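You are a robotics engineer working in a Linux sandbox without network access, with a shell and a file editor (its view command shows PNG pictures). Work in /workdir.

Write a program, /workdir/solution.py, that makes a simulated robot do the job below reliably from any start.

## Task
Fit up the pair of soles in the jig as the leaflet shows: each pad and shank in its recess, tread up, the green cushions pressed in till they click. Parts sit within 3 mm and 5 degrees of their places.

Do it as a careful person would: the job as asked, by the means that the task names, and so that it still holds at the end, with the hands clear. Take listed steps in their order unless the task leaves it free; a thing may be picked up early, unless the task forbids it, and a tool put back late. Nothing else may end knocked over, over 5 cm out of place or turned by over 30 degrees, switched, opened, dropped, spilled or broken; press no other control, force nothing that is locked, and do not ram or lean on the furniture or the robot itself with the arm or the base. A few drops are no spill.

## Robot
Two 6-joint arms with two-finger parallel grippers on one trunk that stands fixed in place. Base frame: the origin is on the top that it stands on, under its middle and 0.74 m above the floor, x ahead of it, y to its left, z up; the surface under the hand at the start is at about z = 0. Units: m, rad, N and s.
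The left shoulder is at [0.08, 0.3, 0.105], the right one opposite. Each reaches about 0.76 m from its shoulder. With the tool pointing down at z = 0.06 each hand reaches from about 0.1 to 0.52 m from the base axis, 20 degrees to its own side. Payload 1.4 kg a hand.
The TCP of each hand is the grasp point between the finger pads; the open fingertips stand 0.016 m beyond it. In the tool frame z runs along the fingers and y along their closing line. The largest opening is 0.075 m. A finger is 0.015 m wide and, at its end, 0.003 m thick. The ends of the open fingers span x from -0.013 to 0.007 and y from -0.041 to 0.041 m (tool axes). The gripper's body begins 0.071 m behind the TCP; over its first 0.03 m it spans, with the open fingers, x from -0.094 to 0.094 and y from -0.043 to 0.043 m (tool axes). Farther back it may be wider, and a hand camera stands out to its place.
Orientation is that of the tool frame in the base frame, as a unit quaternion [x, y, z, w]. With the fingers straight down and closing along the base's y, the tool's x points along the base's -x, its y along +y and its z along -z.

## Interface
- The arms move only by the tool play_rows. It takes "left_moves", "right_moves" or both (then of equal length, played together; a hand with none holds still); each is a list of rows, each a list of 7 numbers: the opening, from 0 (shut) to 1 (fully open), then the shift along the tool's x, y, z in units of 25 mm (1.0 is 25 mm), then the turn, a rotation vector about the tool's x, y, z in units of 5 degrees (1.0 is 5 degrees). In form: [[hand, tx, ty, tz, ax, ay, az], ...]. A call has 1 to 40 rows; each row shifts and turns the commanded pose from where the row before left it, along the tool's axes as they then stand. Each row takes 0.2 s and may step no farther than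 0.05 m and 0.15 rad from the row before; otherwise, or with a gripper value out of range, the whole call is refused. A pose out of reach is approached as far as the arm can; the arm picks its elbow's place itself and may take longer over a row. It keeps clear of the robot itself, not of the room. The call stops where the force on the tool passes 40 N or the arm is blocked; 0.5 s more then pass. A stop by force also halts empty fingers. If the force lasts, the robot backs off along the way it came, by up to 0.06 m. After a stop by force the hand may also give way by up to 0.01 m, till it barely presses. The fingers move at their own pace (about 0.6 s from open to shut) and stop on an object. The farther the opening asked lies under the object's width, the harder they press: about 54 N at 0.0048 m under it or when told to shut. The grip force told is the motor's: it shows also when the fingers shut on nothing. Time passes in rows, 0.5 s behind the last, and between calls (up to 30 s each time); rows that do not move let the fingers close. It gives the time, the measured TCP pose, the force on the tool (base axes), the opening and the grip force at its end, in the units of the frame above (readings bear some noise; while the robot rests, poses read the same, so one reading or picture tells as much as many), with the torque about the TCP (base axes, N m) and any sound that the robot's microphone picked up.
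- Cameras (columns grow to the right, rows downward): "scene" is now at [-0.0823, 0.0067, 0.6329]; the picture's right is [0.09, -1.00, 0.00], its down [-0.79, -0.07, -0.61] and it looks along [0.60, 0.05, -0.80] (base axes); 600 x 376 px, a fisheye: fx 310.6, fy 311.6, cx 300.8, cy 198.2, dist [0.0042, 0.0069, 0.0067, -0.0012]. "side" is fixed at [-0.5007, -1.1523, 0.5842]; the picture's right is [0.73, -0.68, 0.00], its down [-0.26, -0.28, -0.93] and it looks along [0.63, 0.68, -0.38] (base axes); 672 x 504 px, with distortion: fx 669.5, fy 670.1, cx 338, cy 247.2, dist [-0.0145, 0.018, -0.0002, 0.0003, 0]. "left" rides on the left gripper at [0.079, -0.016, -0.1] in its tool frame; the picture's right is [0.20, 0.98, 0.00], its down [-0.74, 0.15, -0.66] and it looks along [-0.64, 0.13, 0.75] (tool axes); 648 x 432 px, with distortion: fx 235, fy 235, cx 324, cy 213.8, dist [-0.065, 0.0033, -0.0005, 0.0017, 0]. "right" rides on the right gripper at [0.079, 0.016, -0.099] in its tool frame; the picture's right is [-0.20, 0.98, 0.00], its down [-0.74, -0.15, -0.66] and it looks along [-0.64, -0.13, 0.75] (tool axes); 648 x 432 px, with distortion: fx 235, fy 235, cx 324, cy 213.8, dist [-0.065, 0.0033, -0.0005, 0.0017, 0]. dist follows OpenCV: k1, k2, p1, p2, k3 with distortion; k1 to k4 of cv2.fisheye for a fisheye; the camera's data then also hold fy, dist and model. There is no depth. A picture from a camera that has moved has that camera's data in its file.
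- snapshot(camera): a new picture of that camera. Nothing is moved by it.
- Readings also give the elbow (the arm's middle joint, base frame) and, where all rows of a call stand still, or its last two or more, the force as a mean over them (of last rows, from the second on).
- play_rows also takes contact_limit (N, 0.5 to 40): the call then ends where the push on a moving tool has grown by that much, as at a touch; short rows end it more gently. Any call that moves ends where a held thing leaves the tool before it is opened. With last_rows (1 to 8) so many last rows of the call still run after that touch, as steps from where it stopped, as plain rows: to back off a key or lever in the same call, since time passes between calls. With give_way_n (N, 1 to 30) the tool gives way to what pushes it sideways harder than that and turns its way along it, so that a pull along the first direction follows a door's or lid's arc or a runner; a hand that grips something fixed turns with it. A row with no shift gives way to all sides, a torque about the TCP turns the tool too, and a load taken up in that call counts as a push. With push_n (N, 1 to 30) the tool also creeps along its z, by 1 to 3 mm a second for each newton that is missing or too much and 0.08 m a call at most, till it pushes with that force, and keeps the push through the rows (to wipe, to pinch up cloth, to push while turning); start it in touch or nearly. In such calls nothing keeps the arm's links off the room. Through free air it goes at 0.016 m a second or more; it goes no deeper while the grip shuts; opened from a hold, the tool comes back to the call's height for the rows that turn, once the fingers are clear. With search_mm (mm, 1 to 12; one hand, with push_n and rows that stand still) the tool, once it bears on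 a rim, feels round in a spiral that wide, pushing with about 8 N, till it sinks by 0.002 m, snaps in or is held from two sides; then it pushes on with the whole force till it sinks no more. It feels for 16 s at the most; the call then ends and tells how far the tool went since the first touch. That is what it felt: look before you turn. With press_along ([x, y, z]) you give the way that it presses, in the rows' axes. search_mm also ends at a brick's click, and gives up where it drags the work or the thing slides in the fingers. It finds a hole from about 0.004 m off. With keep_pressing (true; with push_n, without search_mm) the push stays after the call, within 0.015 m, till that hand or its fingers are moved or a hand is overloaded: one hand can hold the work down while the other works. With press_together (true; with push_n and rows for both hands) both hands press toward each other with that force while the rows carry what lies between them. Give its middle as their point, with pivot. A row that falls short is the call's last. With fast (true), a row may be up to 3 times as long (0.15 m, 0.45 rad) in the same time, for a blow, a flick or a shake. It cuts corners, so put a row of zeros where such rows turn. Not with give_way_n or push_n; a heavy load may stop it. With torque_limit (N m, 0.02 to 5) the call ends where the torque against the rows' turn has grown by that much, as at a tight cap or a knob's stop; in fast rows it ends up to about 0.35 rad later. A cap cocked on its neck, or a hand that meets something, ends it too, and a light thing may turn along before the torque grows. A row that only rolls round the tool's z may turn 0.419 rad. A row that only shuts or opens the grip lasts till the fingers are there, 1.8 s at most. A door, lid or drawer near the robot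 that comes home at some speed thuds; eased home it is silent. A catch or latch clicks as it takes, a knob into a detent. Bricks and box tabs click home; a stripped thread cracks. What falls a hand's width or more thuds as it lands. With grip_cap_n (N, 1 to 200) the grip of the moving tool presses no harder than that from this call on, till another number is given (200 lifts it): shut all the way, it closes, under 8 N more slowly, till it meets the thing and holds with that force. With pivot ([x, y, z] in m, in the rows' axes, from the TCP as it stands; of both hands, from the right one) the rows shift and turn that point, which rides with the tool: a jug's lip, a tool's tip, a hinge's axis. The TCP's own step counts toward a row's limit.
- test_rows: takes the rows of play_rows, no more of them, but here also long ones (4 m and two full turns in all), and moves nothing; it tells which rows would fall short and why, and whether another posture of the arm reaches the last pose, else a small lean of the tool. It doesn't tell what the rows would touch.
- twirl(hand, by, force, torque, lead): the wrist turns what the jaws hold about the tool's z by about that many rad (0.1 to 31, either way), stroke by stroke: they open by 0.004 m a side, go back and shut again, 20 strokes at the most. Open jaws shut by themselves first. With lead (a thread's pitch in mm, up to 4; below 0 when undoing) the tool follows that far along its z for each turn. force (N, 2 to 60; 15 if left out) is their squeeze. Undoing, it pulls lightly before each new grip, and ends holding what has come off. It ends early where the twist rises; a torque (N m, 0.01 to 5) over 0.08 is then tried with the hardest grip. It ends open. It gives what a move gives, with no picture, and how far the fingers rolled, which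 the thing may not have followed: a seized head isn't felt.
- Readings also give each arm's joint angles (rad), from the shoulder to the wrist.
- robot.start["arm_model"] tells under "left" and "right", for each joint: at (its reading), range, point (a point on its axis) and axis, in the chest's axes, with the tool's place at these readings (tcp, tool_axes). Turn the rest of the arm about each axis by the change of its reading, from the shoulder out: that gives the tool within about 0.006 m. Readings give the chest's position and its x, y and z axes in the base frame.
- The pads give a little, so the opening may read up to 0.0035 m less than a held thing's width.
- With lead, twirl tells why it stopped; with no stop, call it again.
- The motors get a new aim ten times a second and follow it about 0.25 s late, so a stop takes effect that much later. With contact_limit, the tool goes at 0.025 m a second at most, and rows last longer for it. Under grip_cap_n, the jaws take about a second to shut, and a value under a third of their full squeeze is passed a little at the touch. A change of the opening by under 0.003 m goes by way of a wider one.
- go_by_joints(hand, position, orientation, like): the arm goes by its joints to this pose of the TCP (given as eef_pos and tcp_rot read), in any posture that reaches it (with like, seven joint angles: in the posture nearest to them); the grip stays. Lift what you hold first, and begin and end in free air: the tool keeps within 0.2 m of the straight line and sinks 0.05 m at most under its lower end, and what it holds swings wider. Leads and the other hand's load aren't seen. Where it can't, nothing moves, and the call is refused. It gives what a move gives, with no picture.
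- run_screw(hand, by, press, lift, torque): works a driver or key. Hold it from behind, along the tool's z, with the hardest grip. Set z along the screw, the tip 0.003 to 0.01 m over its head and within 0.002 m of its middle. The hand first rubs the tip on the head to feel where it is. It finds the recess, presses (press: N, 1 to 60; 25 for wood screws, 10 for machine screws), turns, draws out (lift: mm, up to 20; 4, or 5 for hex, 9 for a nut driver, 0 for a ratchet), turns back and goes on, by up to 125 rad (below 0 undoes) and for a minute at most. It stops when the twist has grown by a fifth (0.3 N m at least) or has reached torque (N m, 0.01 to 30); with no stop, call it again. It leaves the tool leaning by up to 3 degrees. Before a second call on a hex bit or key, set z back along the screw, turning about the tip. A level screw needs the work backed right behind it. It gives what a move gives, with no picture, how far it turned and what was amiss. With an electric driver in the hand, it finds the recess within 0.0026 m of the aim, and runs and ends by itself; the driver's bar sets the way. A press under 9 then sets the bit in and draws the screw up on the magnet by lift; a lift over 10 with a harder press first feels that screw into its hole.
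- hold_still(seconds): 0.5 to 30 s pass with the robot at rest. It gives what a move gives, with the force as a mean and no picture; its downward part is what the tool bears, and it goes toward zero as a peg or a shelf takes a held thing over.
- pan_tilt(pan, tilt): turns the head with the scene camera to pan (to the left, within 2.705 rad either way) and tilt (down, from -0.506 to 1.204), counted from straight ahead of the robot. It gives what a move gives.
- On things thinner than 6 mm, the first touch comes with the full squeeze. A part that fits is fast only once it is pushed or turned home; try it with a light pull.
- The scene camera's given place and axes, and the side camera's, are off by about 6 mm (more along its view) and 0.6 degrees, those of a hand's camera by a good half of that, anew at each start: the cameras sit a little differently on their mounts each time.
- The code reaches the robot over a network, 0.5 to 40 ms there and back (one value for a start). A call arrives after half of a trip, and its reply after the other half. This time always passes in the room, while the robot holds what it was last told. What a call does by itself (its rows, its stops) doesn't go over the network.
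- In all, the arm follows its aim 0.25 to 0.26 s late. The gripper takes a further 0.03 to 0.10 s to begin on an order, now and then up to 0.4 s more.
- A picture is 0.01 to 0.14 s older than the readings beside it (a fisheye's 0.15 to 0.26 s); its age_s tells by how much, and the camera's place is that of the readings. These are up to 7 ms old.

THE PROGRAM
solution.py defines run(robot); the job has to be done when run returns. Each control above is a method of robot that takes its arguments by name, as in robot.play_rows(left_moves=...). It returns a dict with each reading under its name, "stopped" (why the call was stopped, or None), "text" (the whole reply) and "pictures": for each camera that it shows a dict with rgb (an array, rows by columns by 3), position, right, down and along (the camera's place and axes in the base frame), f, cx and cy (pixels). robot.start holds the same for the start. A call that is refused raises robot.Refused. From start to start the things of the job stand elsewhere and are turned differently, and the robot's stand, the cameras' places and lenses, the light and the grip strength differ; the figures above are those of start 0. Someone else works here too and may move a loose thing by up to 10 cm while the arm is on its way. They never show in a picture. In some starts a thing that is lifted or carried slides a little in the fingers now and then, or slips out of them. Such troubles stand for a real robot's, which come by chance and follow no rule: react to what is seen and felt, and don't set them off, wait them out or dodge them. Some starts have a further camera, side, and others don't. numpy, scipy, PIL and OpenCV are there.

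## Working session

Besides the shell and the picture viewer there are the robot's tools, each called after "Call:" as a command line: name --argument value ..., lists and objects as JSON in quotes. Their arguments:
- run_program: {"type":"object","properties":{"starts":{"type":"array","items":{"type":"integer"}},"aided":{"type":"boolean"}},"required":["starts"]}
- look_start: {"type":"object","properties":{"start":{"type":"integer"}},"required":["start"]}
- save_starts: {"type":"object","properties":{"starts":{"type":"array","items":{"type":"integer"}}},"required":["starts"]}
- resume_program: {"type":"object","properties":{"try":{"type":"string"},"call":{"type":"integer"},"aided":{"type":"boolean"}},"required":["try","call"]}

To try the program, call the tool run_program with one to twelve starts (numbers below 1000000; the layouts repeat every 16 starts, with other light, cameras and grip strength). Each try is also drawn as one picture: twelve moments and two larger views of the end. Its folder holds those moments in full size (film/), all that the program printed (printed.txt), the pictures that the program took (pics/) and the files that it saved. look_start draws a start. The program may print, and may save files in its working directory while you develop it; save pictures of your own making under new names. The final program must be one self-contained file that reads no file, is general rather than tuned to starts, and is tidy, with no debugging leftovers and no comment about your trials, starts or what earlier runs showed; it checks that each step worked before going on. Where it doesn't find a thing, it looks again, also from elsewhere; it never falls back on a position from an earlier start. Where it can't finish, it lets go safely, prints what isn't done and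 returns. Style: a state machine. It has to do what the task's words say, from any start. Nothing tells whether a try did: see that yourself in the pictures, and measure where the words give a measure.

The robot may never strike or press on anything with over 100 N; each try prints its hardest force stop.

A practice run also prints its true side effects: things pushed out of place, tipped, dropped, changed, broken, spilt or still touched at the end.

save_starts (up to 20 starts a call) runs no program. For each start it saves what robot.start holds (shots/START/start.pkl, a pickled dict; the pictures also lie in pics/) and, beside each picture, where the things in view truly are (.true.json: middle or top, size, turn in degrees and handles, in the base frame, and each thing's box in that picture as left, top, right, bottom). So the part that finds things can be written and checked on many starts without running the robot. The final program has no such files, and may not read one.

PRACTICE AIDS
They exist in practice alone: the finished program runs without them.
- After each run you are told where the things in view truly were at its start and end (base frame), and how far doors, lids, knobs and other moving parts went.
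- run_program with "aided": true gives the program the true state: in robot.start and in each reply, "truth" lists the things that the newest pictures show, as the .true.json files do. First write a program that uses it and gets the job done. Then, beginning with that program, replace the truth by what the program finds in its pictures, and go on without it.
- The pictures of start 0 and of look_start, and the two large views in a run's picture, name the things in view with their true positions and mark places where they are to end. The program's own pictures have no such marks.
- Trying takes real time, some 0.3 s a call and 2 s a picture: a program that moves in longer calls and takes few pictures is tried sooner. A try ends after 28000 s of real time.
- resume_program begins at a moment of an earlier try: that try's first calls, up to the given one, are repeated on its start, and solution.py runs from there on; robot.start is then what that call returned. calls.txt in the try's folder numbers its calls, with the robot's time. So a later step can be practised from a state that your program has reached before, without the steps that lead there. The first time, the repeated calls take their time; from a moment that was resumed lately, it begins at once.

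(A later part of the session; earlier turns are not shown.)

```bash
cd /workdir/src; cat p2_see.py
```

```text
# ---------------------------------------------------------------------------------------------------- pictures
# Colours as log(R/G), log(B/G) and a range of log brightness, in a picture balanced on the table's green.

PALETTE = {"table": (-0.38, -0.25, -0.9, 0.6), "black": (0, 0, -9, -0.75), "grey": (0, 0, -0.65, 0.1),
           "white": (0, 0, 0.25, 9), "yellow": (0.2, -0.62, -0.3, 9), "blue": (-0.2, 1.0, -9, 9),
           "orange": (0.62, -1.1, -9, 9), "red": (1.2, -0.2, -9, 9), "lime": (-0.65, -1.0, -9, 9)}
TABLE_RGB = 125 * np.exp([-0.38, 0, -0.25])
DARK = ("black", "grey")


def lookalikes(kind):
    """The colours that a kind of part may show; in strong light orange pales to yellow."""
    return DARK if COLOUR[kind] in DARK else ("orange", "yellow") if COLOUR[kind] == "orange" else (COLOUR[kind],)


def sample(image, uv):
    return map_coordinates(image, [uv[..., 1], uv[..., 0]], order=1, mode="nearest")


class View:
    """A picture, the place of its camera, and a mask of the pixels that show something in the way."""

    def __init__(self, picture, place=None):
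        self.lens = picture
        if place is None:
            axes = np.column_stack([picture["right"], picture["down"], picture["along"]])
            place = pose(Rotation.from_matrix(axes).as_matrix(), picture["position"])
        self.place = place
        rgb = cv2.GaussianBlur(np.asarray(picture["rgb"], np.float32), (0, 0), 0.6) + 4
        chroma = np.log(rgb[..., [0, 2]] / rgb[..., 1:2])
        green = (np.abs(chroma - PALETTE["table"][:2]).max(-1) < 0.15) & (rgb[..., 1] > 55)
        self.rgb = rgb * np.float32(TABLE_RGB / np.median(rgb[green], 0)) if green.mean() > 0.02 else rgb
        self.red, self.blue = (np.log(self.rgb[..., k] / self.rgb[..., 1]) for k in (0, 2))
        self.bright = np.log(self.rgb[..., 1] / TABLE_RGB[1])
        self.hidden = np.zeros(self.bright.shape, np.uint8)
        self.distances = {}

    def pixels(self, X):
        """Where points in the camera's frame show in the picture."""
        z = np.maximum(X[..., 2], 1e-4)
        x, y, k = X[..., 0] / z, X[..., 1] / z, self.lens["dist"]
        r2 = x * x + y * y
        if self.lens["model"] == "fisheye":
            r = np.sqrt(r2) + 1e-12
            t = np.arctan(r)
            scale = t * np.polyval([k[3], k[2], k[1], k[0], 1], t * t) / r
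            x, y = x * scale, y * scale
        else:
            r2 = np.minimum(r2, 6.0)
            scale = 1 + r2 * (k[0] + r2 * (k[1] + r2 * k[4]))
            x, y = (x * scale + 2 * k[2] * x * y + k[3] * (r2 + 2 * x * x),
                    y * scale + 2 * k[3] * x * y + k[2] * (r2 + 2 * y * y))
        uv = np.stack([self.lens["f"] * x + self.lens["cx"], self.lens["fy"] * y + self.lens["cy"]], -1) - 0.5
        return np.where(X[..., 2:] > 0.01, np.clip(uv, -3000, 3000), -3000.0)

    def project(self, X):
        return self.pixels(apply(inv(self.place), X))

    def shows(self, uv):
        rows, columns = self.hidden.shape
        u, v = np.clip(uv[..., 0], 0, columns - 1), np.clip(uv[..., 1], 0, rows - 1)
        inside = (u > 3) & (u < columns - 4) & (v > 3) & (v < rows - 4)
        return inside & (self.hidden[np.int32(v + 0.5), np.int32(u + 0.5)] == 0)

    def hide(self, X, margin):
        """Masks the convex hull of points in the room, with a margin in pixels."""
        X = apply(inv(self.place), X.reshape(-1, 3))
        X = X[X[:, 2] > 0.012]
        if len(X) > 2:
            hull = cv2.convexHull(np.int32(self.pixels(X) + 0.5))
            cv2.fillConvexPoly(self.hidden, hull, 1)
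            cv2.polylines(self.hidden, [hull], True, 1, int(2 * margin))

    def hide_hand(self, tool, width, margin):
        for side in (-1, 1):
            corners = apply(tool, finger_corners(width, side))
            for k in range(len(corners) - 1):
                self.hide(corners[k:k + 2], margin)
        for y in np.arange(-0.07, 0.06, 0.02):
            body = itertools.product((-0.03, 0.014), (y, y + 0.02), (-0.061, -0.15))
            self.hide(apply(tool, np.array(list(body))), margin + 3)

    def colour_distance(self, names):
        for name in set(names) - set(self.distances):
            red, blue, low, high = PALETTE[name]
            if name == "table":
                near = np.float32((np.hypot(self.red - red, self.blue - blue) < 0.25) & (self.bright > -0.5))
                weight = cv2.blur(near, (41, 41)) + 0.02
                red, blue = ((cv2.blur(near * plane, (41, 41)) + 0.02 * usual) / weight
                             for plane, usual in ((self.red, red), (self.blue, blue)))
            shade = 0.6 * (self.bright - np.clip(self.bright, low, high))
            self.distances[name] = np.sqrt((self.red - red) ** 2 + (self.blue - blue) ** 2 + shade ** 2)
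        return np.min([self.distances[name] for name in names], 0)

    def likeness(self, names, rivals=None):
        """For each pixel, from -1 to 1: how much nearer its colour is to the named ones than to their rivals."""
        own = self.colour_distance(names)
        other = self.colour_distance([name for name in rivals or PALETTE if name not in names])
        return np.float32((other - own) / (other + own + 1e-6))

    def part_field(self, kind, on_sole=False):
        """A picture that is 1 on a kind of part and -1 on what it lies on, the table or a sole."""
        if COLOUR[kind] in DARK:
            red, green, blue = np.moveaxis(self.rgb, -1, 0)
            plane = red if on_sole else cv2.GaussianBlur(green - (red + blue) / 2, (0, 0), 0.7)
            around = cv2.blur(cv2.dilate(cv2.blur(plane, (3, 3)), np.ones((9, 9))), (7, 7))
            return np.clip(1 - 2 * plane / np.maximum(around, 60 if on_sole else 10), -1, 1)
        names = lookalikes(kind)
        rivals = [name for name in PALETTE if name not in names] if on_sole else ["table"]
        return cv2.GaussianBlur(sharpened(self.likeness(names, rivals)), (0, 0), 0.6)

    def from_above(self, field, grid):
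        """A field of this picture on a grid of points in the room; 0 where the picture does not show them."""
        uv = self.project(grid)
        values = cv2.remap(field, np.float32(uv[..., 0]), np.float32(uv[..., 1]), cv2.INTER_LINEAR)
        return np.where(self.shows(uv), values, 0).astype(np.float32)

    def edges(self, field, M, reach, X, N):
        """The steepest fall of a field along the normals N of points X, on a thing at M in the camera's frame."""
        uv = self.pixels(apply(M, X))
        tangent = self.pixels(apply(M, X + 1e-4 * np.cross(UP, N))) - uv
        normal = tangent[:, ::-1] * [1, -1] / (norm(tangent)[:, None] + 1e-12)
        normal *= np.sign(np.sum(normal * (self.pixels(apply(M, X + 1e-4 * N)) - uv), 1))[:, None]
        offsets = np.arange(-reach - 1.5, reach + 1.51, 0.5)
        profile = sample(field, uv[:, None] + offsets[None, :, None] * normal[:, None])
        fall = profile[:, :-4] - profile[:, 4:]
        k, i = np.argmax(fall[:, 1:-1], 1) + 1, np.arange(len(X))
        before, peak, after = fall[i, k - 1], fall[i, k], fall[i, k + 1]
        shift = offsets[k + 2] + 0.25 * (before - after) / np.minimum(before - 2 * peak + after, -1e-6)
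        is_peak = (peak >= before) & (peak >= after)
        found = uv + np.where(is_peak, shift, 0)[:, None] * normal
        return found, normal, np.where(is_peak, peak, 0), self.shows(uv) & self.shows(found)


class Fit:
    """The pose of a thing whose edges were matched in a view, moving it only in the ways that `freedom` allows."""

    def __init__(self, view, field, T, edges, reaches, freedom, contrast):
        freedom = np.asarray(freedom, float)
        free = np.eye(6)[freedom > 0]
        M, moved = inv(view.place) @ T, np.zeros(len(free))
        self.support, self.seen, self.information = 0.0, 0.0, np.zeros((6, 6))
        for reach in reaches:
            X, N = edges(inv(M)[:3, 3]) if callable(edges) else edges
            found, normal, strength, shown = view.edges(field, M, reach, X, N)
            used = shown & (strength > contrast)
            self.seen = shown.mean()
            if used.sum() < 12:
                self.support = 0.0
                break
            X, found, normal = X[used], found[used], normal[used]
            for _ in range(2):
                miss, J = jacobian(lambda v: np.sum((view.pixels(apply(M @ step(v @ free), X)) - found) * normal, 1),
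                                   len(free))
                weight = 1 / (1 + (miss / max(0.5, reach / 4)) ** 2)
                H, prior = J.T @ (J * weight[:, None]), np.diag(freedom[freedom > 0] ** -2.0)
                change = -np.linalg.solve(H + prior, J.T @ (weight * miss) + prior @ moved)
                M, moved = M @ step(change @ free), moved + change
            self.support = np.sum(1 / (1 + (miss + J @ change) ** 2)) / shown.sum()
            self.information = free.T @ H @ free
        self.pose = view.place @ M


ON_PLANE = (0.05, 0.05, 0, 0, 0, 1.0)
IN_SPACE = (0.02, 0.02, 0.02, 0.1, 0.1, 0.1)


class Grid:
    """Evenly spaced points over a rectangle of the table; rows run along x and columns along y."""

    def __init__(self, low, high, spacing):
        self.low, self.spacing = np.array(low, float), spacing
        self.xy = np.stack(np.meshgrid(*(np.arange(a, b, spacing) for a, b in zip(low, high)), indexing="ij"), -1)

    def at(self, z):
        return np.dstack([self.xy, np.full(self.xy.shape[:2], z)])

    def stencil(self, layers, radius, yaw):
        """A template of filled outlines, each with its value, turned by yaw; its weights sum to 1."""
        half = int(radius / self.spacing) + 1
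        image = np.zeros((2 * half + 1,) * 2, np.float32)
        for points, value in layers:
            corners = (points @ rz(yaw)[:2, :2].T)[:, ::-1] / self.spacing + half
            cv2.fillPoly(image, [np.int32(corners * 16)], value, shift=4)
        return image / np.abs(image).sum()

    def match(self, fields, layers, radius, yaws):
        """The best score and pose of templates on fields seen from above."""
        best = (-1.0, None)
        for yaw in yaws:
            score = sum(cv2.filter2D(field, -1, self.stencil(layer, radius, yaw), borderType=cv2.BORDER_CONSTANT)
                        for field, layer in zip(fields, layers)) / len(fields)
            k = np.unravel_index(np.argmax(score), score.shape)
            if score[k] > best[0]:
                best = (float(score[k]), flat(*self.xy[k], 0, yaw))
        return best


def box(half, grow=0.0):
    return np.array([[-1, -1], [1, -1], [1, 1], [-1, 1]]) * (np.asarray(half) + grow)


def sharpened(field):
    return np.clip(3 * field, -1, 1)


def spot_jig(view, grid):
    plate = view.from_above(sharpened(view.likeness(DARK)), grid.at(JIG_TOP))
    shade = view.from_above(view.bright, grid.at(JIG_TOP))
    on_plate = np.float32(plate > 0)
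    mean = cv2.blur(shade * on_plate, (21, 21)) / (cv2.blur(on_plate, (21, 21)) + 1e-3)
    relief = np.clip(10 * (shade - mean), -1, 1) * on_plate
    pockets = [(SHAPES["midsole", m].recess + [m * POCKET_X, 0], -1) for m in (1, -1)]
    layers = [[(box(JIG_HALF, 0.025), -1), (box(JIG_HALF), 1)], [(box(JIG_HALF), 1)] + pockets]
    return grid.match([plate, relief], layers, 0.24, np.radians(np.arange(0, 360, 4)))


def spot_midsole(view, mirror, z=0.0):
    """The best match for one midsole among the patches of its recesses' yellow: its score and pose."""
    pale, yellow = (sharpened(view.likeness(names)) for names in (["white", "yellow"], ["yellow"]))
    rim, height = SHAPES["midsole", mirror].outline, z + MIDSOLE_HEIGHT - 0.002
    recesses = [(SHAPES[kind, mirror].recess + SHAPES[kind, mirror].seat[:2, 3], 1) for kind in PARTS]
    layers = [[(rim.grown(0.02), -1), (rim.grown(0.008), 0), (rim.points, 1)], [(rim.points, -1)] + recesses]

    def match(middle, half, spacing, yaws):
        grid = Grid(middle - half, middle + half, spacing)
        return grid.match([view.from_above(field, grid.at(height)) for field in (pale, yellow)], layers, 0.16, yaws)

    table = Grid((0, -0.95), (0.7, 0.85), 0.004)
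    patches = cv2.morphologyEx(np.uint8(view.from_above(yellow, table.at(height)) > 0), cv2.MORPH_OPEN, np.ones((3, 3)))
    count, labels, stats, _ = cv2.connectedComponentsWithStats(cv2.dilate(patches, np.ones((7, 7))))
    best = (0.0, np.eye(4))
    for k in 1 + np.argsort(-stats[1:, 4])[:4]:
        if stats[k, 4] * table.spacing ** 2 > 0.005:
            _, T = match(table.xy[labels == k].mean(0), 0.22, 0.006, np.radians(np.arange(0, 360, 6)))
            found = match(T[:2, 3], 0.17, 0.003, heading(T) + np.radians(np.arange(-4, 5, 1)))
            best = max(best, found, key=lambda pair: pair[0])
    return best[0], raised(best[1], z)


def spot_parts(view, grid, z=0.005):
    """Patches of a part's colour and size that lie on the table's green, as (kind, x and y) pairs."""
    points = grid.at(z)
    table = view.from_above(view.likeness(["table"]), points)
    shade = view.from_above(view.bright, points)
    spots = []
    for kind in ("cushion", "toe pad", "inner pad", "outer pad", "shank"):
        field = view.likeness(lookalikes(kind))
        mask = cv2.morphologyEx(np.uint8(view.from_above(field, points) > 0), cv2.MORPH_OPEN, np.ones((3, 3)))
        count, labels, stats, _ = cv2.connectedComponentsWithStats(mask)
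        for k in range(1, count):
            if not 3e-4 < stats[k, 4] * grid.spacing ** 2 < 5e-3 or max(stats[k, 2:4]) * grid.spacing > 0.11:
                continue
            patch = np.uint8(labels == k)
            near, far = (cv2.dilate(patch, np.ones((2 * int(d / grid.spacing) + 1,) * 2)) for d in (0.008, 0.02))
            ring = table[far > near]
            if np.sum(ring > 0) > 0.55 * np.sum(ring != 0) > 0.15 * len(ring):
                around = np.median(shade[(far > near) & (table > 0)])
                black = kind == "shank" and np.percentile(shade[patch > 0], 70) - around < -0.55
                spots.append(("heel pad" if black else kind, grid.xy[patch > 0].mean(0)))
    return spots


def spot_leaflet(view, jig):
    """The pose of the middle of the leaflet's front foot, with y leading away from the jig; None if not seen."""
    grid = Grid((-0.45, JIG_HALF[1] + 0.012), (0.45, JIG_HALF[1] + 0.16), 0.003)
    paper = view.from_above(view.likeness(DARK + ("white",)), apply(jig, grid.at(0.0))) > 0
    paper = cv2.morphologyEx(np.uint8(paper), cv2.MORPH_CLOSE, np.ones((7, 7)))
    paper = cv2.morphologyEx(paper, cv2.MORPH_OPEN, np.ones((25, 13)))
    count, labels, stats, _ = cv2.connectedComponentsWithStats(paper)
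    if count < 2:
        return None
    sheet = labels == 1 + np.argmax(stats[1:, 4])
    rows = np.flatnonzero(sheet.any(1))
    foot = grid.xy[rows, np.argmax(sheet[rows], 1)]
    foot = foot[foot[:, 1] < np.percentile(foot[:, 1], 50) + 0.025]
    if np.ptp(foot[:, 0]) < LEAFLET_HALF:
        return None
    slope, offset = np.polyfit(foot[:, 0], foot[:, 1], 1)
    middle = (foot[:, 0].min() + foot[:, 0].max()) / 2
    return jig @ flat(middle, offset + slope * middle, 0, np.arctan(slope))


def fit_midsole(view, mirror, T, reaches, freedom, recesses=PARTS):
    return Fit(view, view.rgb.min(-1), T, midsole_edges(mirror, recesses), reaches, freedom, 10)


def fit_part(view, shape, T, reaches, freedom, field=None):
    field = view.part_field(shape.kind) if field is None else field
    freedom = np.array(freedom) * [1, 1, 1, 1, 1, shape.kind != "cushion"]
    return Fit(view, field, T, shape.silhouette, reaches, freedom, 0.3)


def identify_part(view, kind, xy, z=0.0):
    """The best fitting shape and fit for a patch of a kind's colour, over all turns and all parts of that colour."""
    field = view.part_field(kind, z > 0)
    shapes = [SHAPES[other, mirror] for other in PARTS if lookalikes(other) == lookalikes(kind)
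              for mirror in ((1, -1) if other in HANDED else (1,))]
    yaws = [0.0] if kind == "cushion" else np.radians(np.arange(0, 360, 24))
    reach = max(3, int(0.006 * view.lens["f"] / norm(view.place[:3, 3] - [*xy, z])))
    fits = [(shape, fit_part(view, shape, flat(*xy, z, yaw), (reach, reach, 3), ON_PLANE, field))
            for shape in shapes for yaw in yaws]
    fits.sort(key=lambda pair: -pair[1].support * pair[1].seen)
    fits = [(shape, fit_part(view, shape, fit.pose, (3, 2), ON_PLANE, field)) for shape, fit in fits[:6]]
    return max(fits, key=lambda pair: pair[1].support * (1 + pair[1].seen))


def misfit(view, shape, seat):
    """How far a part's edge strays from where it would be in its recess, and at which points a raised edge would show."""
    M = inv(view.place) @ seat
    eye = inv(M)[:3, 3]
    X, N = shape.silhouette(eye, RECESS_DEPTH)
    uv = view.pixels(apply(M, X))
    reach = max(3, int(0.006 * view.lens["f"] / norm(eye)))
    found, normal, strength, shown = view.edges(view.part_field(shape.kind, True), M, reach, X, N)
    scale = np.sum((view.pixels(apply(M, X + 1e-3 * N)) - uv) * normal, 1) / 1e-3
    stray = np.where(strength > 0.3, np.abs(np.sum((found - uv) * normal, 1)) / scale, 0.006) * shown
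    away = np.sum((X - eye) * N, 1) / eye[2]
    return median_filter(stray, 7, mode="wrap").max(), shown & (away > 0.35)
```

```bash
cd /workdir/src; cat p3_arm.py; cat p4_plan.py
```

```text
# ---------------------------------------------------------------------------------------------------- the room

# Points that bound the gripper's body and its camera, in the tool's frame.
BODY = np.array([[x, s * y, z] for s in (-1, 1) for x, y, z in [
    (-0.094, 0.043, -0.071), (-0.04, 0.052, -0.068), (0.012, 0.052, -0.065), (0.098, 0.035, -0.086),
    (0.113, 0.035, -0.103), (0.08, 0.035, -0.135), (-0.094, 0.04, -0.13), (-0.085, 0.035, -0.2)]])
WALL_X, TRAVEL_HEIGHT = 0.755, 0.06


class Setback(Exception):
    """A step did not work; the state machine decides how to go on."""


def hand_points(width):
    return np.vstack([finger_corners(width, side)[[0, 3, 4]].reshape(-1, 3) for side in (-1, 1)] + [BODY])


class Room:
    """The things that stand too tall to be passed over."""

    def __init__(self):
        self.jig = None
        self.leaflet = None

    def clearance(self, X):
        """How far the nearest of some points is from the wall, the leaflet, the head's mast and the arms' bases."""
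        gaps = [WALL_X - X[:, 0], norm(X[:, :2]) - np.where(X[:, 2] < 0.08, 0.055, 0.04)]
        gaps += [np.maximum(norm(X[:, :2] - base[:2]) - 0.045, X[:, 2] - 0.15) for base in BASE.values()]
        if self.leaflet is not None:
            x, y, z = apply(inv(self.leaflet), X).T
            gaps.append(np.max([np.abs(x) - LEAFLET_HALF - 0.01, LEAFLET_LEAN * z - y, z - 0.27], 0))
        return np.min(gaps)


# ------------------------------------------------------------------------------------------------------ an arm
# What parts an arm's readings from its true pose: joint offsets, the seats of its base and of its camera, sag under
# load and backlash. These are the usual values and their spreads; Calibration finds the actual ones.

OFFSET, FOOT, SEAT, SAG, LASH = (slice(k, k + 6) for k in range(0, 30, 6))
MODEL_USUAL = np.r_[np.zeros(10), -0.012, np.zeros(7),
                    0, 0.0008, 0.0014, 0.007, 0.011, 0, 0.0034, 0.0012, 0.0007, 0.0008, 0.002, 0.002]
MODEL_SPREAD = np.r_[0.015, 0.015, 0.015, 0.06, 0.045, 0.045, 0.02, 0.02, 0.02, 0.008, 0.012, 0,
                     0.003, 0.003, 0.006, 0.006, 0.006, 0.006,
                     0, 0.0005, 0.0006, 0.004, 0.005, 0, 0.0007, 0.0003, 0.0003, 0.0005, 0.0008, 0.0008]
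JOINT_NOISE = 0.001
JOINT_STIFFNESS = np.array([130, 130, 130, 10, 10, 10])
HOME = np.array([0, 0.44, 1.29, 1.42, 0, 0])


class Arm:
    """Moves one arm to true poses, making up for its reading errors and its joints' friction."""

    def __init__(self, robot, hand, room):
        self.robot, self.hand, self.room = robot, hand, room
        self.model = MODEL_USUAL.copy()
        self.friction = np.array([0.0065, 0.007, 0.017, 0.014, 0.014, 0.015])
        self.u, self.side = None, np.zeros(6)
        self.read(robot.start)
        self.aim = self.u.copy()
        self.opening = float(np.clip(self.width / FULL_OPENING, 0, 1))
        self.load = np.zeros((0, 3))

    # What the readings mean.

    def read(self, reply):
        s, q = SIDE[self.hand], reply[self.hand + "_joint angles"]
        u = np.array([-s * q[0], q[1], q[3], q[4], s * (q[5] - np.pi / 2), -s * q[6]])
        miss, J = jacobian(lambda d: forward(self.hand, u + d)[:3, 3] - reply[self.hand + "_eef_pos"], 6)
        u -= J.T @ np.linalg.solve(J @ J.T + 0.03 * np.eye(3), miss)
        if self.u is not None:
            lash, lag = np.maximum(self.model[LASH], 0.0005), self.aim - u
            pushed = (np.abs(u - self.u) > 0.02) & (np.abs(lag) > 0.003)
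            self.side = np.where(pushed, np.sign(lag), np.clip(self.side + (u - self.u) / lash, -1, 1))
        self.u, self.width, self.reply = u, reply[self.hand + "_gripper_width"], reply

    def joints(self, u, side, model):
        return u + model[OFFSET] + model[SAG] * gravity_torques(self.hand, u) - model[LASH] * side

    def foot(self, model=None):
        """The motion that takes the arm from where it is read to stand to where it stands."""
        T = step((self.model if model is None else model)[FOOT])
        T[:3, 3] += BASE[self.hand] - T[:3, :3] @ BASE[self.hand]
        return T

    def tool_at(self, q, model=None):
        return self.foot(model) @ forward(self.hand, q)

    def camera_on(self, tool, model=None):
        return tool @ CAMERA_MOUNT[self.hand] @ step((self.model if model is None else model)[SEAT])

    @property
    def q(self):
        """The true joint angles."""
        return self.joints(self.u, self.side, self.model)

    @property
    def tool(self):
        return self.tool_at(self.q)

    def reading_for(self, q, side=0.0):
        return 2 * q - self.joints(q, side, self.model)

    def solve(self, T):
        """True joint angles for a true tool pose; None where the arm cannot take it."""
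        q = inverse(self.hand, inv(self.foot()) @ T)
        return q if q is not None and within_limits(q - self.model[OFFSET]) else None

    def look(self, margin=4):
        tool = self.tool
        view = View(self.robot.snapshot(camera=self.hand)["pictures"][self.hand], self.camera_on(tool))
        view.hide_hand(tool, self.width, margin)
        keep(self, view)  #DEV
        return view

    # Where it may go.

    def points(self, T, width=None):
        return apply(T, np.vstack([hand_points(self.opening * FULL_OPENING if width is None else width), self.load]))

    def clearance(self, q, width=None):
        """The least distance of the hand and its load from tall things and from the arm's own upper link."""
        X = self.points(self.tool_at(q), width)
        shoulder, elbow = apply(self.foot(), np.array(links(self.hand, q)[:2]))
        along = np.clip((X - shoulder) @ (elbow - shoulder) / UPPER_ARM ** 2, 0, 1)
        return min(self.room.clearance(X), norm(X - shoulder - along[:, None] * (elbow - shoulder)).min() - 0.035)

    def lowest(self, q):
        return self.points(self.tool_at(q))[:, 2].min()

    def lifted(self, q, height):
        """Joint angles near q with which nothing of the hand hangs lower than a height."""
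        q = q.copy()
        for _ in range(6):
            short = height - self.lowest(q)
            if short < 0.001:
                break
            higher = inverse(self.hand, raised(forward(self.hand, q), short))
            q = q - [0, short / 0.5, 0, 0, 0, 0] if higher is None else higher
            q = np.clip(q, JOINT_MIN + self.model[OFFSET], JOINT_MAX + self.model[OFFSET])
        return q

    def leg(self, a, b, height):
        count = int(np.abs(b - a).max() / 0.08) + 1
        return [self.lifted(a + (b - a) * k / count, height) for k in range(1, count)] + [b]

    def route(self, goal, height=TRAVEL_HEIGHT):
        """A path of joint angles to a goal that keeps clear of the room; None if there is none."""
        start = self.q
        height = min(height, self.lowest(goal))
        margin = min(0.02, self.clearance(start) - 0.003, self.clearance(goal) - 0.003)
        middle = (start + goal) / 2

        def drawn_in(q, roll):
            return self.lifted(np.array([q[0], 0.45, 1.85, 1.0, 0, roll]), height)

        for stops in ([], [drawn_in(middle, middle[5])], [drawn_in(start, start[5]), drawn_in(goal, goal[5])],
                      [drawn_in(start, start[5]), drawn_in(middle, 0), drawn_in(goal, goal[5])]):
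            corners = [start] + stops + [goal]
            path = [q for a, b in zip(corners, corners[1:]) for q in self.leg(a, b, height)]
            if all(self.clearance(q) > margin for q in path):
                return path
        return None

    # Moving.

    def drag(self, q, direction):
        """How far the aim has to lead the joints for them to move in a direction."""
        load = np.abs(gravity_torques(self.hand, q))
        return direction * (self.friction + [0, 0.0019 * load[1], 0, 0, 0, 0]) - load * [0, 0.0003, 0.0008, 0.005, 0, 0]

    def rows(self, aims, openings=None):
        """Rows that take the commanded pose through a list of aims, split where a step would be too long."""
        rows, last = [], self.aim
        for aim, opening in zip(aims, openings or [self.opening] * len(aims)):
            count = 1
            while True:
                poses = [forward(self.hand, last + (aim - last) * k / count) for k in range(count + 1)]
                steps = [gap(A, B) for A, B in zip(poses, poses[1:])]
                if all(norm(s[:3]) < 0.048 and norm(s[3:]) < 0.145 for s in steps):
                    break
                count += 1
            rows += [[float(opening), *map(float, s[:3] / 0.025), *map(float, s[3:] / np.radians(5))] for s in steps]
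            last = aim
        return rows

    def play(self, aims, openings=None):
        aims = [np.clip(aim, JOINT_MIN - 0.04, JOINT_MAX + 0.04) for aim in aims]
        rows = self.rows(aims, openings)
        before = (self.hand, TAG[0], self.u, self.aim, aims[-4:], len(aims))  #DEV
        self.aim, self.opening = aims[-1], rows[-1][0]
        for k in range(0, len(rows), 40):
            reply = self.robot.play_rows(**{self.hand + "_moves": rows[k:k + 40]})
            note(self, reply)  #DEV
            if reply["stopped"]:
                self.take_over(reply)
                raise Setback(f"the {self.hand} arm was stopped: {reply['stopped']}")
        if "out of reach" in reply["text"]:
            self.take_over(reply)
            return reply
        self.read(reply)
        record(before + (self.u, reply[self.hand + "_ft_force"]))  #DEV
        return reply

    def take_over(self, reply):
        """Makes the present pose the commanded one, which a stop leaves unknown."""
        self.read(reply)
        self.aim = self.u.copy()
        pose_now = {"position": reply[self.hand + "_eef_pos"], "orientation": reply[self.hand + "_tcp_rot"]}
        log("take over", pose_now)  #DEV
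        self.read(self.robot.go_by_joints(hand=self.hand, like=reply[self.hand + "_joint angles"], **pose_now))

    def aims_along(self, path):
        aims, last, direction = [], self.q, self.side
        for q in path:
            direction = np.where(np.abs(q - last) > 0.0005, np.sign(q - last), direction)
            aims.append(self.reading_for(q, direction) + self.drag(q, direction))
            last = q
        return aims

    def pushing(self, T, force):
        """The joint angles to aim at for the tool to stay at a pose while it pushes with a force."""
        q = self.solve(T)
        if q is None:
            raise Setback(f"a pose is out of the {self.hand} arm's reach")
        J = jacobian(lambda d: apply(self.tool_at(q + d), TIP * UP), 6)[1]
        return q + J.T @ force / JOINT_STIFFNESS

    def follow(self, path):
        """Runs along a path of true joint angles, slowing toward its end."""
        before = path[-2] if len(path) > 1 else self.q
        if np.abs(path[-1] - before).max() > 0.03:
            path = path[:-1] + [before + (path[-1] - before) * k for k in (0.6, 0.9, 1.0)]
        return self.play(self.aims_along(path))

    def travel(self, goal, height=TRAVEL_HEIGHT):
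        if self.lowest(self.q) < height - 0.015:
            self.follow(self.leg(self.q, self.lifted(self.q, height), 0.0))
        path = self.route(goal, height)
        if path is None:
            raise Setback(f"no free path for the {self.hand} arm")
        self.follow(path)

    def line(self, T, pace=0.015):
        """True joint angles along the straight way to a pose."""
        start = self.tool
        way = gap(start, T)
        count = int(max(norm(way[:3]) / pace, norm(way[3:]) / 0.08)) + 1
        path = [self.solve(start @ step(way * k / count)) for k in range(1, count + 1)]
        if path[-1] is None:
            raise Setback(f"a pose is out of the {self.hand} arm's reach")
        return [q for q in path if q is not None]

    def glide(self, T, pace=0.015):
        return self.follow(self.line(T, pace))

    def settle(self, T, across=0.001, height=0.0007, turn=0.006, tries=6):
        """Brings the tool to a pose by short corrections; tells whether it came within the tolerances."""
        goal = self.solve(T)
        if goal is None:
            raise Setback(f"a pose is out of the {self.hand} arm's reach")
        scale = np.array([across, across, height, 0.012, 0.012, turn])
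        extra = np.zeros((2, 6))
        for attempt in range(tries + 1):
            q, axes = self.q, np.kron(np.eye(2), T[:3, :3]) / scale[:, None]
            miss, J = jacobian(lambda d: axes @ gap(T, self.tool_at(q + d)), 6)
            log("   settle", (miss * scale * 1e3).round(1))  #DEV
            if np.abs(miss).max() < 1 or attempt == tries:
                return bool(np.abs(miss).max() < 1)
            change = self.fewest_joints(miss, J)
            way = np.sign(change)
            slack = way * np.where(way > 0, extra[0], extra[1])
            moving = self.reading_for(q + change, way) + self.drag(q, way) + slack
            resting = self.u + np.clip(self.aim - self.u, self.drag(q, -0.6), self.drag(q, 0.6))
            self.play([np.where(way != 0, moving, resting)])
            short = (q + change - self.q) * way
            STEPS.append((q, change, self.q - q, self.aim - self.u, self.drag(q, way), slack))  #DEV
            extra += [way > 0, way < 0] * np.clip(np.where(short > 0.8 * np.abs(change), short + 0.001, short), -0.004, 0.004)

    @staticmethod
    def fewest_joints(miss, J):
        """The joint changes that best remove an error, given that each joint that moves also errs a little."""
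        def outcome(chosen):
            change = np.zeros(6)
            change[chosen] = -np.linalg.lstsq(J[:, chosen], miss, rcond=None)[0]
            return np.sum((miss + J @ change) ** 2) + 0.0012 ** 2 * np.sum(J[:, chosen] ** 2), change
        choices = [list(c) for n in range(1, 7) for c in itertools.combinations(range(6), n)]
        return min(map(outcome, choices), key=lambda pair: pair[0])[1]

    def grip(self, width):
        return self.play([self.aim], [float(np.clip(width / FULL_OPENING, 0, 1))])

    def rest(self, yaw=0.9):
        self.travel(np.array([yaw * SIDE[self.hand], -0.15, 1.6, 1.2, 0, 0]), 0.1)


# ------------------------------------------------------------------------------------------------- calibration

class Calibration:
    """A Kalman filter over both arms' models and the jig's place, fed with the hand cameras' views of the jig."""

    def __init__(self, arms, room):
        self.arms, self.room = arms, room
        self.slots = {hand: np.r_[30 * k:30 * k + 30, 60:63] for k, hand in enumerate(arms)}
        self.state = np.r_[MODEL_USUAL, MODEL_USUAL, room.jig[:2, 3], heading(room.jig)]
        self.covariance = np.diag(np.r_[MODEL_SPREAD, MODEL_SPREAD, 0.02, 0.02, 0.04] ** 2)
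        self.random = np.random.default_rng(0)
        for arm in arms.values():
            self.update(arm, lambda x, arm=arm: (arm.tool_at(arm.joints(HOME, 0, x), x)
                                                 - forward(arm.hand, HOME))[:3, 3], np.eye(3) * 0.004 ** 2)

    def update(self, arm, miss, noise):
        """Takes in a measurement: `miss` of the arm's part of the state is zero but for noise."""
        slot, state = self.slots[arm.hand], self.state
        for _ in range(3):
            value, J = jacobian(lambda d: miss(state[slot] + d), 33)
            H = np.zeros((len(value), 63))
            H[:, slot] = J
            spread = H @ self.covariance @ H.T + noise
            surprise = value + H @ (self.state - state)
            gain = self.covariance @ H.T @ np.linalg.inv(spread)
            state = self.state - gain @ surprise
        log("   surprise %.1f" % (surprise @ np.linalg.solve(spread, surprise)))  #DEV
        if surprise @ np.linalg.solve(spread, surprise) > 80:
            return False
        self.state, self.covariance = state, self.covariance - gain @ spread @ gain.T
        for hand, each in self.arms.items():
            each.model = state[self.slots[hand]][:30]
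        self.room.jig = flat(state[60], state[61], 0, state[62])
        return True

    @staticmethod
    def jig_in_camera(arm, u, side, x):
        return inv(arm.camera_on(arm.tool_at(arm.joints(u, side, x), x), x)) @ flat(x[30], x[31], 0, x[32])

    def sensitivity(self, arm, u, side):
        x = self.state[self.slots[arm.hand]]
        M = self.jig_in_camera(arm, u, side, x)
        return jacobian(lambda d: gap(M, self.jig_in_camera(arm, u, side, x + d)), 33)[1]

    def doubt(self, arm):
        slot = self.slots[arm.hand]
        return self.covariance[np.ix_(slot, slot)]

    def search(self, view, spread):
        """The jig's pose in a view, among random poses around the expected one, drawn ever closer to the best."""
        rim, inward = (a[::3] for a in pocket_edges())
        border = Outline(box(JIG_HALF), 0.015)
        pale, dark = rim - 0.005 * inward, rim + 0.007 * inward
        inside, outside = (at_height(border.grown(d), JIG_TOP) for d in (-0.007, 0.012))
        shade = cv2.GaussianBlur(view.bright, (0, 0), 1.5)
        plate = cv2.GaussianBlur(sharpened(view.likeness(DARK)), (0, 0), 2.5)

        def contrast(field, Ms, high, low, scale):
            a, b = (view.pixels(X @ Ms[:, :3, :3].transpose(0, 2, 1) + Ms[:, None, :3, 3]) for X in (high, low))
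            steps = np.clip((sample(field, a) - sample(field, b)) / scale, -1, 1)
            return np.mean(steps * (view.shows(a) & view.shows(b)), 1)

        M, mean = inv(view.place) @ self.room.jig, np.zeros(6)
        for count in (1500, 600, 400, 400, 400):
            draws = self.random.multivariate_normal(mean, spread, count, check_valid="ignore")
            Ms = np.array([M @ step(d) for d in draws])
            score = contrast(shade, Ms, pale, dark, 0.2) + 0.5 * contrast(plate, Ms, inside, outside, 2.0)
            best = draws[np.argsort(score)[-20:]]
            mean, spread = best.mean(0), np.cov(best.T) + 0.1 * spread
        return view.place @ M @ step(mean)

    def observe(self, arm):
        """Takes a picture of the jig and learns from it; tells whether that worked."""
        view, u, side = arm.look(8), arm.u, arm.side
        J = self.sensitivity(arm, u, side)
        jitter = JOINT_NOISE ** 2 * J[:, OFFSET] @ J[:, OFFSET].T
        spread = J @ self.doubt(arm) @ J.T + jitter
        guess = self.search(view, 2 * spread) if np.trace(spread[:3, :3]) > 0.002 ** 2 else self.room.jig
        fit = Fit(view, view.rgb[..., 0], guess, pocket_edges(), (7, 5, 3, 2, 2), IN_SPACE, 4)
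        log("   jig fit", round(fit.support, 2), round(fit.seen, 2), (gap(self.room.jig, fit.pose) * 1e3).round(1))  #DEV
        if fit.support < 0.6 or fit.seen < 0.2:
            return False
        M = inv(view.place) @ fit.pose
        noise = np.linalg.inv(fit.information + np.eye(6)) + jitter + np.diag([2e-4] * 3 + [7e-4] * 3) ** 2
        return self.update(arm, lambda x: gap(M, self.jig_in_camera(arm, u, side, x)), noise)

    def viewpoints(self, arm, count=120):
        """Random postures from which the hand camera sees most of the jig's pockets."""
        rim, found = pocket_edges()[0][::8], []
        for _ in range(40000):
            draw = self.random.uniform
            place = BASE[arm.hand] * [1, 1, 0] + rz(draw(-1.5, 1.5)) @ [draw(0.15, 0.58), 0, draw(0.07, 0.2)]
            if norm(place - self.room.jig[:3, 3]) > 0.42:
                continue
            T = pose(rotmat([*self.random.normal(0, 0.35, 2), 0]) @ rz(draw(-np.pi, np.pi)) @ DOWN, place)
            x, y, z = apply(inv(arm.camera_on(T)) @ self.room.jig, rim).T
            in_sight = (np.abs(x) < 1.3 * z) & (y > -0.85 * z) & (y < np.where(np.abs(x) < 0.6 * z, 0.0, 0.5) * z)
            q = arm.solve(T) if in_sight.mean() > 0.6 else None
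            if q is not None and arm.clearance(q) > 0.04 and arm.lowest(q) > 0.06:
                found.append(q)
                if len(found) == count:
                    break
        return found

    def interest(self, arm):
        """Weights on the state whose product with its covariance is the mean square error of work on the table."""
        x, rows = self.state[self.slots[arm.hand]], []
        for yaw, (shoulder, elbow), roll in itertools.product((-0.7, 0.3), ((0.3, 2.3), (1.0, 1.1)), (-1.5, 0, 1.5)):
            u = np.array([yaw * SIDE[arm.hand], shoulder, elbow, np.pi - shoulder - elbow, 0, roll])
            T = arm.tool_at(arm.joints(u, 0, x), x)
            J = jacobian(lambda d: gap(T, arm.tool_at(arm.joints(u, 0, x + d), x + d)), 33)[1]
            rows.append(J[2:5] * [[1], [0.1], [0.1]])
        rows.append(np.eye(33)[12:14])
        rows = np.vstack(rows)
        return rows.T @ rows / 12

    def calibrate(self, arm, views=12):
        """Visits the viewpoints that tell most, until the arm is known well enough."""
        postures, interest = self.viewpoints(arm), self.interest(arm)
        Js = [self.sensitivity(arm, q, 0) for q in postures]
        learnt = 0
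        for _ in range(2 * views):
            doubt = self.doubt(arm)
            log("  doubt %.2f mm" % (1e3 * np.sqrt(np.trace(interest @ doubt))))  #DEV
            if learnt >= views or not postures:
                break
            height = 0.06 if learnt > 1 else 0.1

            def worth(k):
                J = Js[k]
                noise = JOINT_NOISE ** 2 * J[:, OFFSET] @ J[:, OFFSET].T + np.diag([4e-4] * 3 + [2e-3] * 3) ** 2
                gain = np.trace(interest @ doubt @ J.T @ np.linalg.solve(J @ doubt @ J.T + noise, J @ doubt))
                return gain * (arm.lowest(postures[k]) > height) / (3 + np.abs(postures[k] - arm.q).max())

            best = max(range(len(postures)), key=worth)
            Js.pop(best)
            path = arm.route(postures.pop(best), height + 0.01)
            if path is not None:
                arm.follow(path)
                learnt += self.observe(arm)
        return learnt >= views // 2


# ---------------------------------------------------------------------------------------------------- planning

class Thing:
    """A loose item. Its shape is None until a close look has told how it lies."""

    def __init__(self, kind, T, shape=None):
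        self.kind, self.pose, self.shape = kind, T, shape

    @property
    def xy(self):
        return self.pose[:2, 3]

    @property
    def top(self):
        return self.pose[2, 3] + SHAPES[self.kind, 1].height

    def footprint(self):
        if self.shape is None:
            angles = np.arange(16) * np.pi / 8
            return self.xy + (SHAPES[self.kind, 1].radius + 0.005) * np.column_stack([np.cos(angles), np.sin(angles)])
        return apply(self.pose, at_height(self.shape.outline.points, 0))[:, :2]


class Relief:
    """A map of how high things stand on the table."""

    def __init__(self, room, arms, things):
        self.room, self.low, self.spacing = room, np.array([-0.2, -1.1]), 0.002
        self.heights = np.zeros((550, 1100), np.float32)
        areas = [(apply(room.jig, at_height(box(JIG_HALF), 0))[:, :2], JIG_TOP)]
        areas += [(apply(arm.foot(), BASE[arm.hand])[:2] + box((0.04, 0.105)), 0.02) for arm in arms.values()]
        areas += [(thing.footprint(), thing.top) for thing in things]
        for points, height in sorted(areas, key=lambda area: area[1]):
            cv2.fillPoly(self.heights, [np.int32(16 * (points - self.low)[:, ::-1] / self.spacing)], height, shift=4)
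        self.padded = cv2.dilate(self.heights, np.ones((3, 3)))
        self.distances = cv2.distanceTransform(np.uint8(self.heights == 0), cv2.DIST_L2, 5) * self.spacing

    def cells(self, X):
        index = np.int32((X[..., :2] - self.low) / self.spacing + 0.5)
        return np.clip(index[..., 0], 0, 549), np.clip(index[..., 1], 0, 1099)

    def headroom(self, X):
        return np.min(X[:, 2] - self.padded[self.cells(X)])

    def space(self, X):
        """How far points are from anything else on the table and from the ends of the working area."""
        sideways = 0.6 - np.abs(X[:, 1] - self.room.jig[1, 3])
        return min(self.distances[self.cells(X)].min(), self.room.clearance(X), sideways.min(), X[:, 0].min())


class Grasp:
    """One way for an arm to hold an item: the tool's pose in the item's frame."""

    def __init__(self, arm, shape, grip, flip, tilt):
        point, angle, self.width = grip
        self.arm, self.shape, self.tilt = arm, shape, tilt
        R = rz(angle - np.pi / 2 + flip) @ ry(tilt) @ DOWN
        rim = FINGER_RIM @ R.T
        height = 0.0125 if shape.kind == "midsole" else 0.0035
        touching = rim[rim[:, 2] - rim[:, 2].min() < shape.height - height]
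        middle = (touching.min(0) + touching.max(0)) / 2
        self.tool = pose(R, np.array([*point, height]) - [*middle[:2], rim[:, 2].min()])
        self.opening = min(self.width + 0.02, FULL_OPENING)

    def strain(self, T, relief=None):
        """How awkward the grasp is with the item at a pose; infinite where it cannot be done."""
        arm, tool = self.arm, T @ self.tool
        q = arm.solve(tool)
        if q is None or arm.solve(hover(tool, 0.035)) is None:
            return np.inf
        slack = np.minimum(q - arm.model[OFFSET] - JOINT_MIN, JOINT_MAX + arm.model[OFFSET] - q).min()
        body = apply(tool, BODY)[:, 2].min() - max(T[2, 3], 0.0)
        if slack < 0.05 or body < 0.035 or arm.clearance(q, self.opening) < 0.01:
            return np.inf
        if relief is not None:
            fingers = np.vstack([finger_corners(w, side)[:4].reshape(-1, 3) for side in (-1, 1)
                                 for w in (self.width + 0.01, self.opening + 0.004)])
            if relief.headroom(apply(tool, np.vstack([fingers, BODY]))) < 0.0005:
                return np.inf
        return 0.02 / slack + 0.1 * abs(q[5]) + max(0.0, 1.0 - q[2])


def hover(tool, height):
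    """A tool pose drawn back by a height, partly along the fingers."""
    way = UP - tool[:3, 2]
    return pose(tool[:3, :3], tool[:3, 3] + height * way / way[2])


def grasps(arms, shape):
    """All grasps of an item, the plainest first."""
    tilts = np.radians([0, -10, 10, -20, 20, -30, 30, -40])
    return [Grasp(arm, shape, grip, flip, tilt) for tilt in tilts for grip in shape.grips
            for arm in arms.values() for flip in (0, np.pi)]


def plan_move(arms, thing, place, relief):
    """A grasp and a pose to take a thing to: its place if one grasp will do, else a free spot on the way."""
    shape = thing.shape
    every = grasps(arms, shape)
    at_start = {g: g.strain(thing.pose, relief) + 2 * abs(g.tilt) for g in every}
    at_place = {g: g.strain(place) + 2 * abs(g.tilt) for g in every if abs(g.tilt) < 0.4}
    direct = min(at_place, key=lambda g: at_start[g] + at_place[g])
    if np.isfinite(at_start[direct] + at_place[direct]):
        return direct, place
    first = sorted((g for g in every if np.isfinite(at_start[g])), key=at_start.get)[:6]
    second = sorted((g for g in at_place if np.isfinite(at_place[g])), key=at_place.get)[:4]
    if not first:
        return None, None
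    rim = at_height(np.vstack([shape.outline.points[::4], 0.5 * shape.outline.points[::8]]), 0)
    spots = [flat(x, y, 0, yaw) for x in np.arange(0.12, 0.52, 0.02) for y in np.arange(-0.7, 0.71, 0.02)
             if relief.space(np.array([[x, y, 0]])) > 0.04 for yaw in np.radians(np.arange(0, 360, 20))]
    spots.sort(key=lambda T: norm(T[:2, 3] - thing.xy) + norm(T[:2, 3] - place[:2, 3]))
    options = []
    for T in spots:
        space = relief.space(apply(T, rim))
        if space < 0.018:
            continue
        onward = min((g.strain(T, relief) + at_place[g] for g in second), default=np.inf)
        if np.isfinite(onward):
            cost, grasp = min(((g.strain(T, relief) + at_start[g], g) for g in first), key=lambda pair: pair[0])
            if np.isfinite(cost):
                options.append((cost + onward + 0.01 / space, grasp, T))
        if len(options) == 60:
            break
    return min(options, key=lambda option: option[0])[1:] if options else (None, None)


def viewpoint(arms, target, height=0.075, skip=0):
    """An arm and joint angles with which its camera has a close, clear view of a point."""
    options = []
    for arm in arms.values():
        out = target[:2] - BASE[arm.hand][:2]
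        bearing = np.arctan2(out[1], out[0])
        for tilt, back, roll in itertools.product((0, 0.25, 0.5, -0.25, -0.5), (0, 0.04, 0.08, 0.13, -0.04, -0.08),
                                                  (0, 0.8, -0.8, 1.6, -1.6)):
            T = pose(rz(bearing) @ ry(-tilt) @ rz(roll) @ DOWN, target + rz(bearing) @ [-back, 0, height])
            x, y, z = apply(inv(arm.camera_on(T)), target)
            if not (abs(x) < 0.8 * z and -0.6 * z < y < -0.2 * z + 0.1 * abs(x)):
                continue
            q = arm.solve(T)
            if q is not None and arm.clearance(q, FULL_OPENING) > 0.02 and arm.lowest(q) > 0.05:
                eye = arm.camera_on(T)[:3, 3] - target
                options.append((10 * norm(eye) + 2 * norm(eye[:2]) / eye[2] + 0.2 * abs(roll) + norm(out), arm, q))
    options.sort(key=lambda option: option[0])
    return options[min(skip, len(options) - 1)][1:] if options else (None, None)
```

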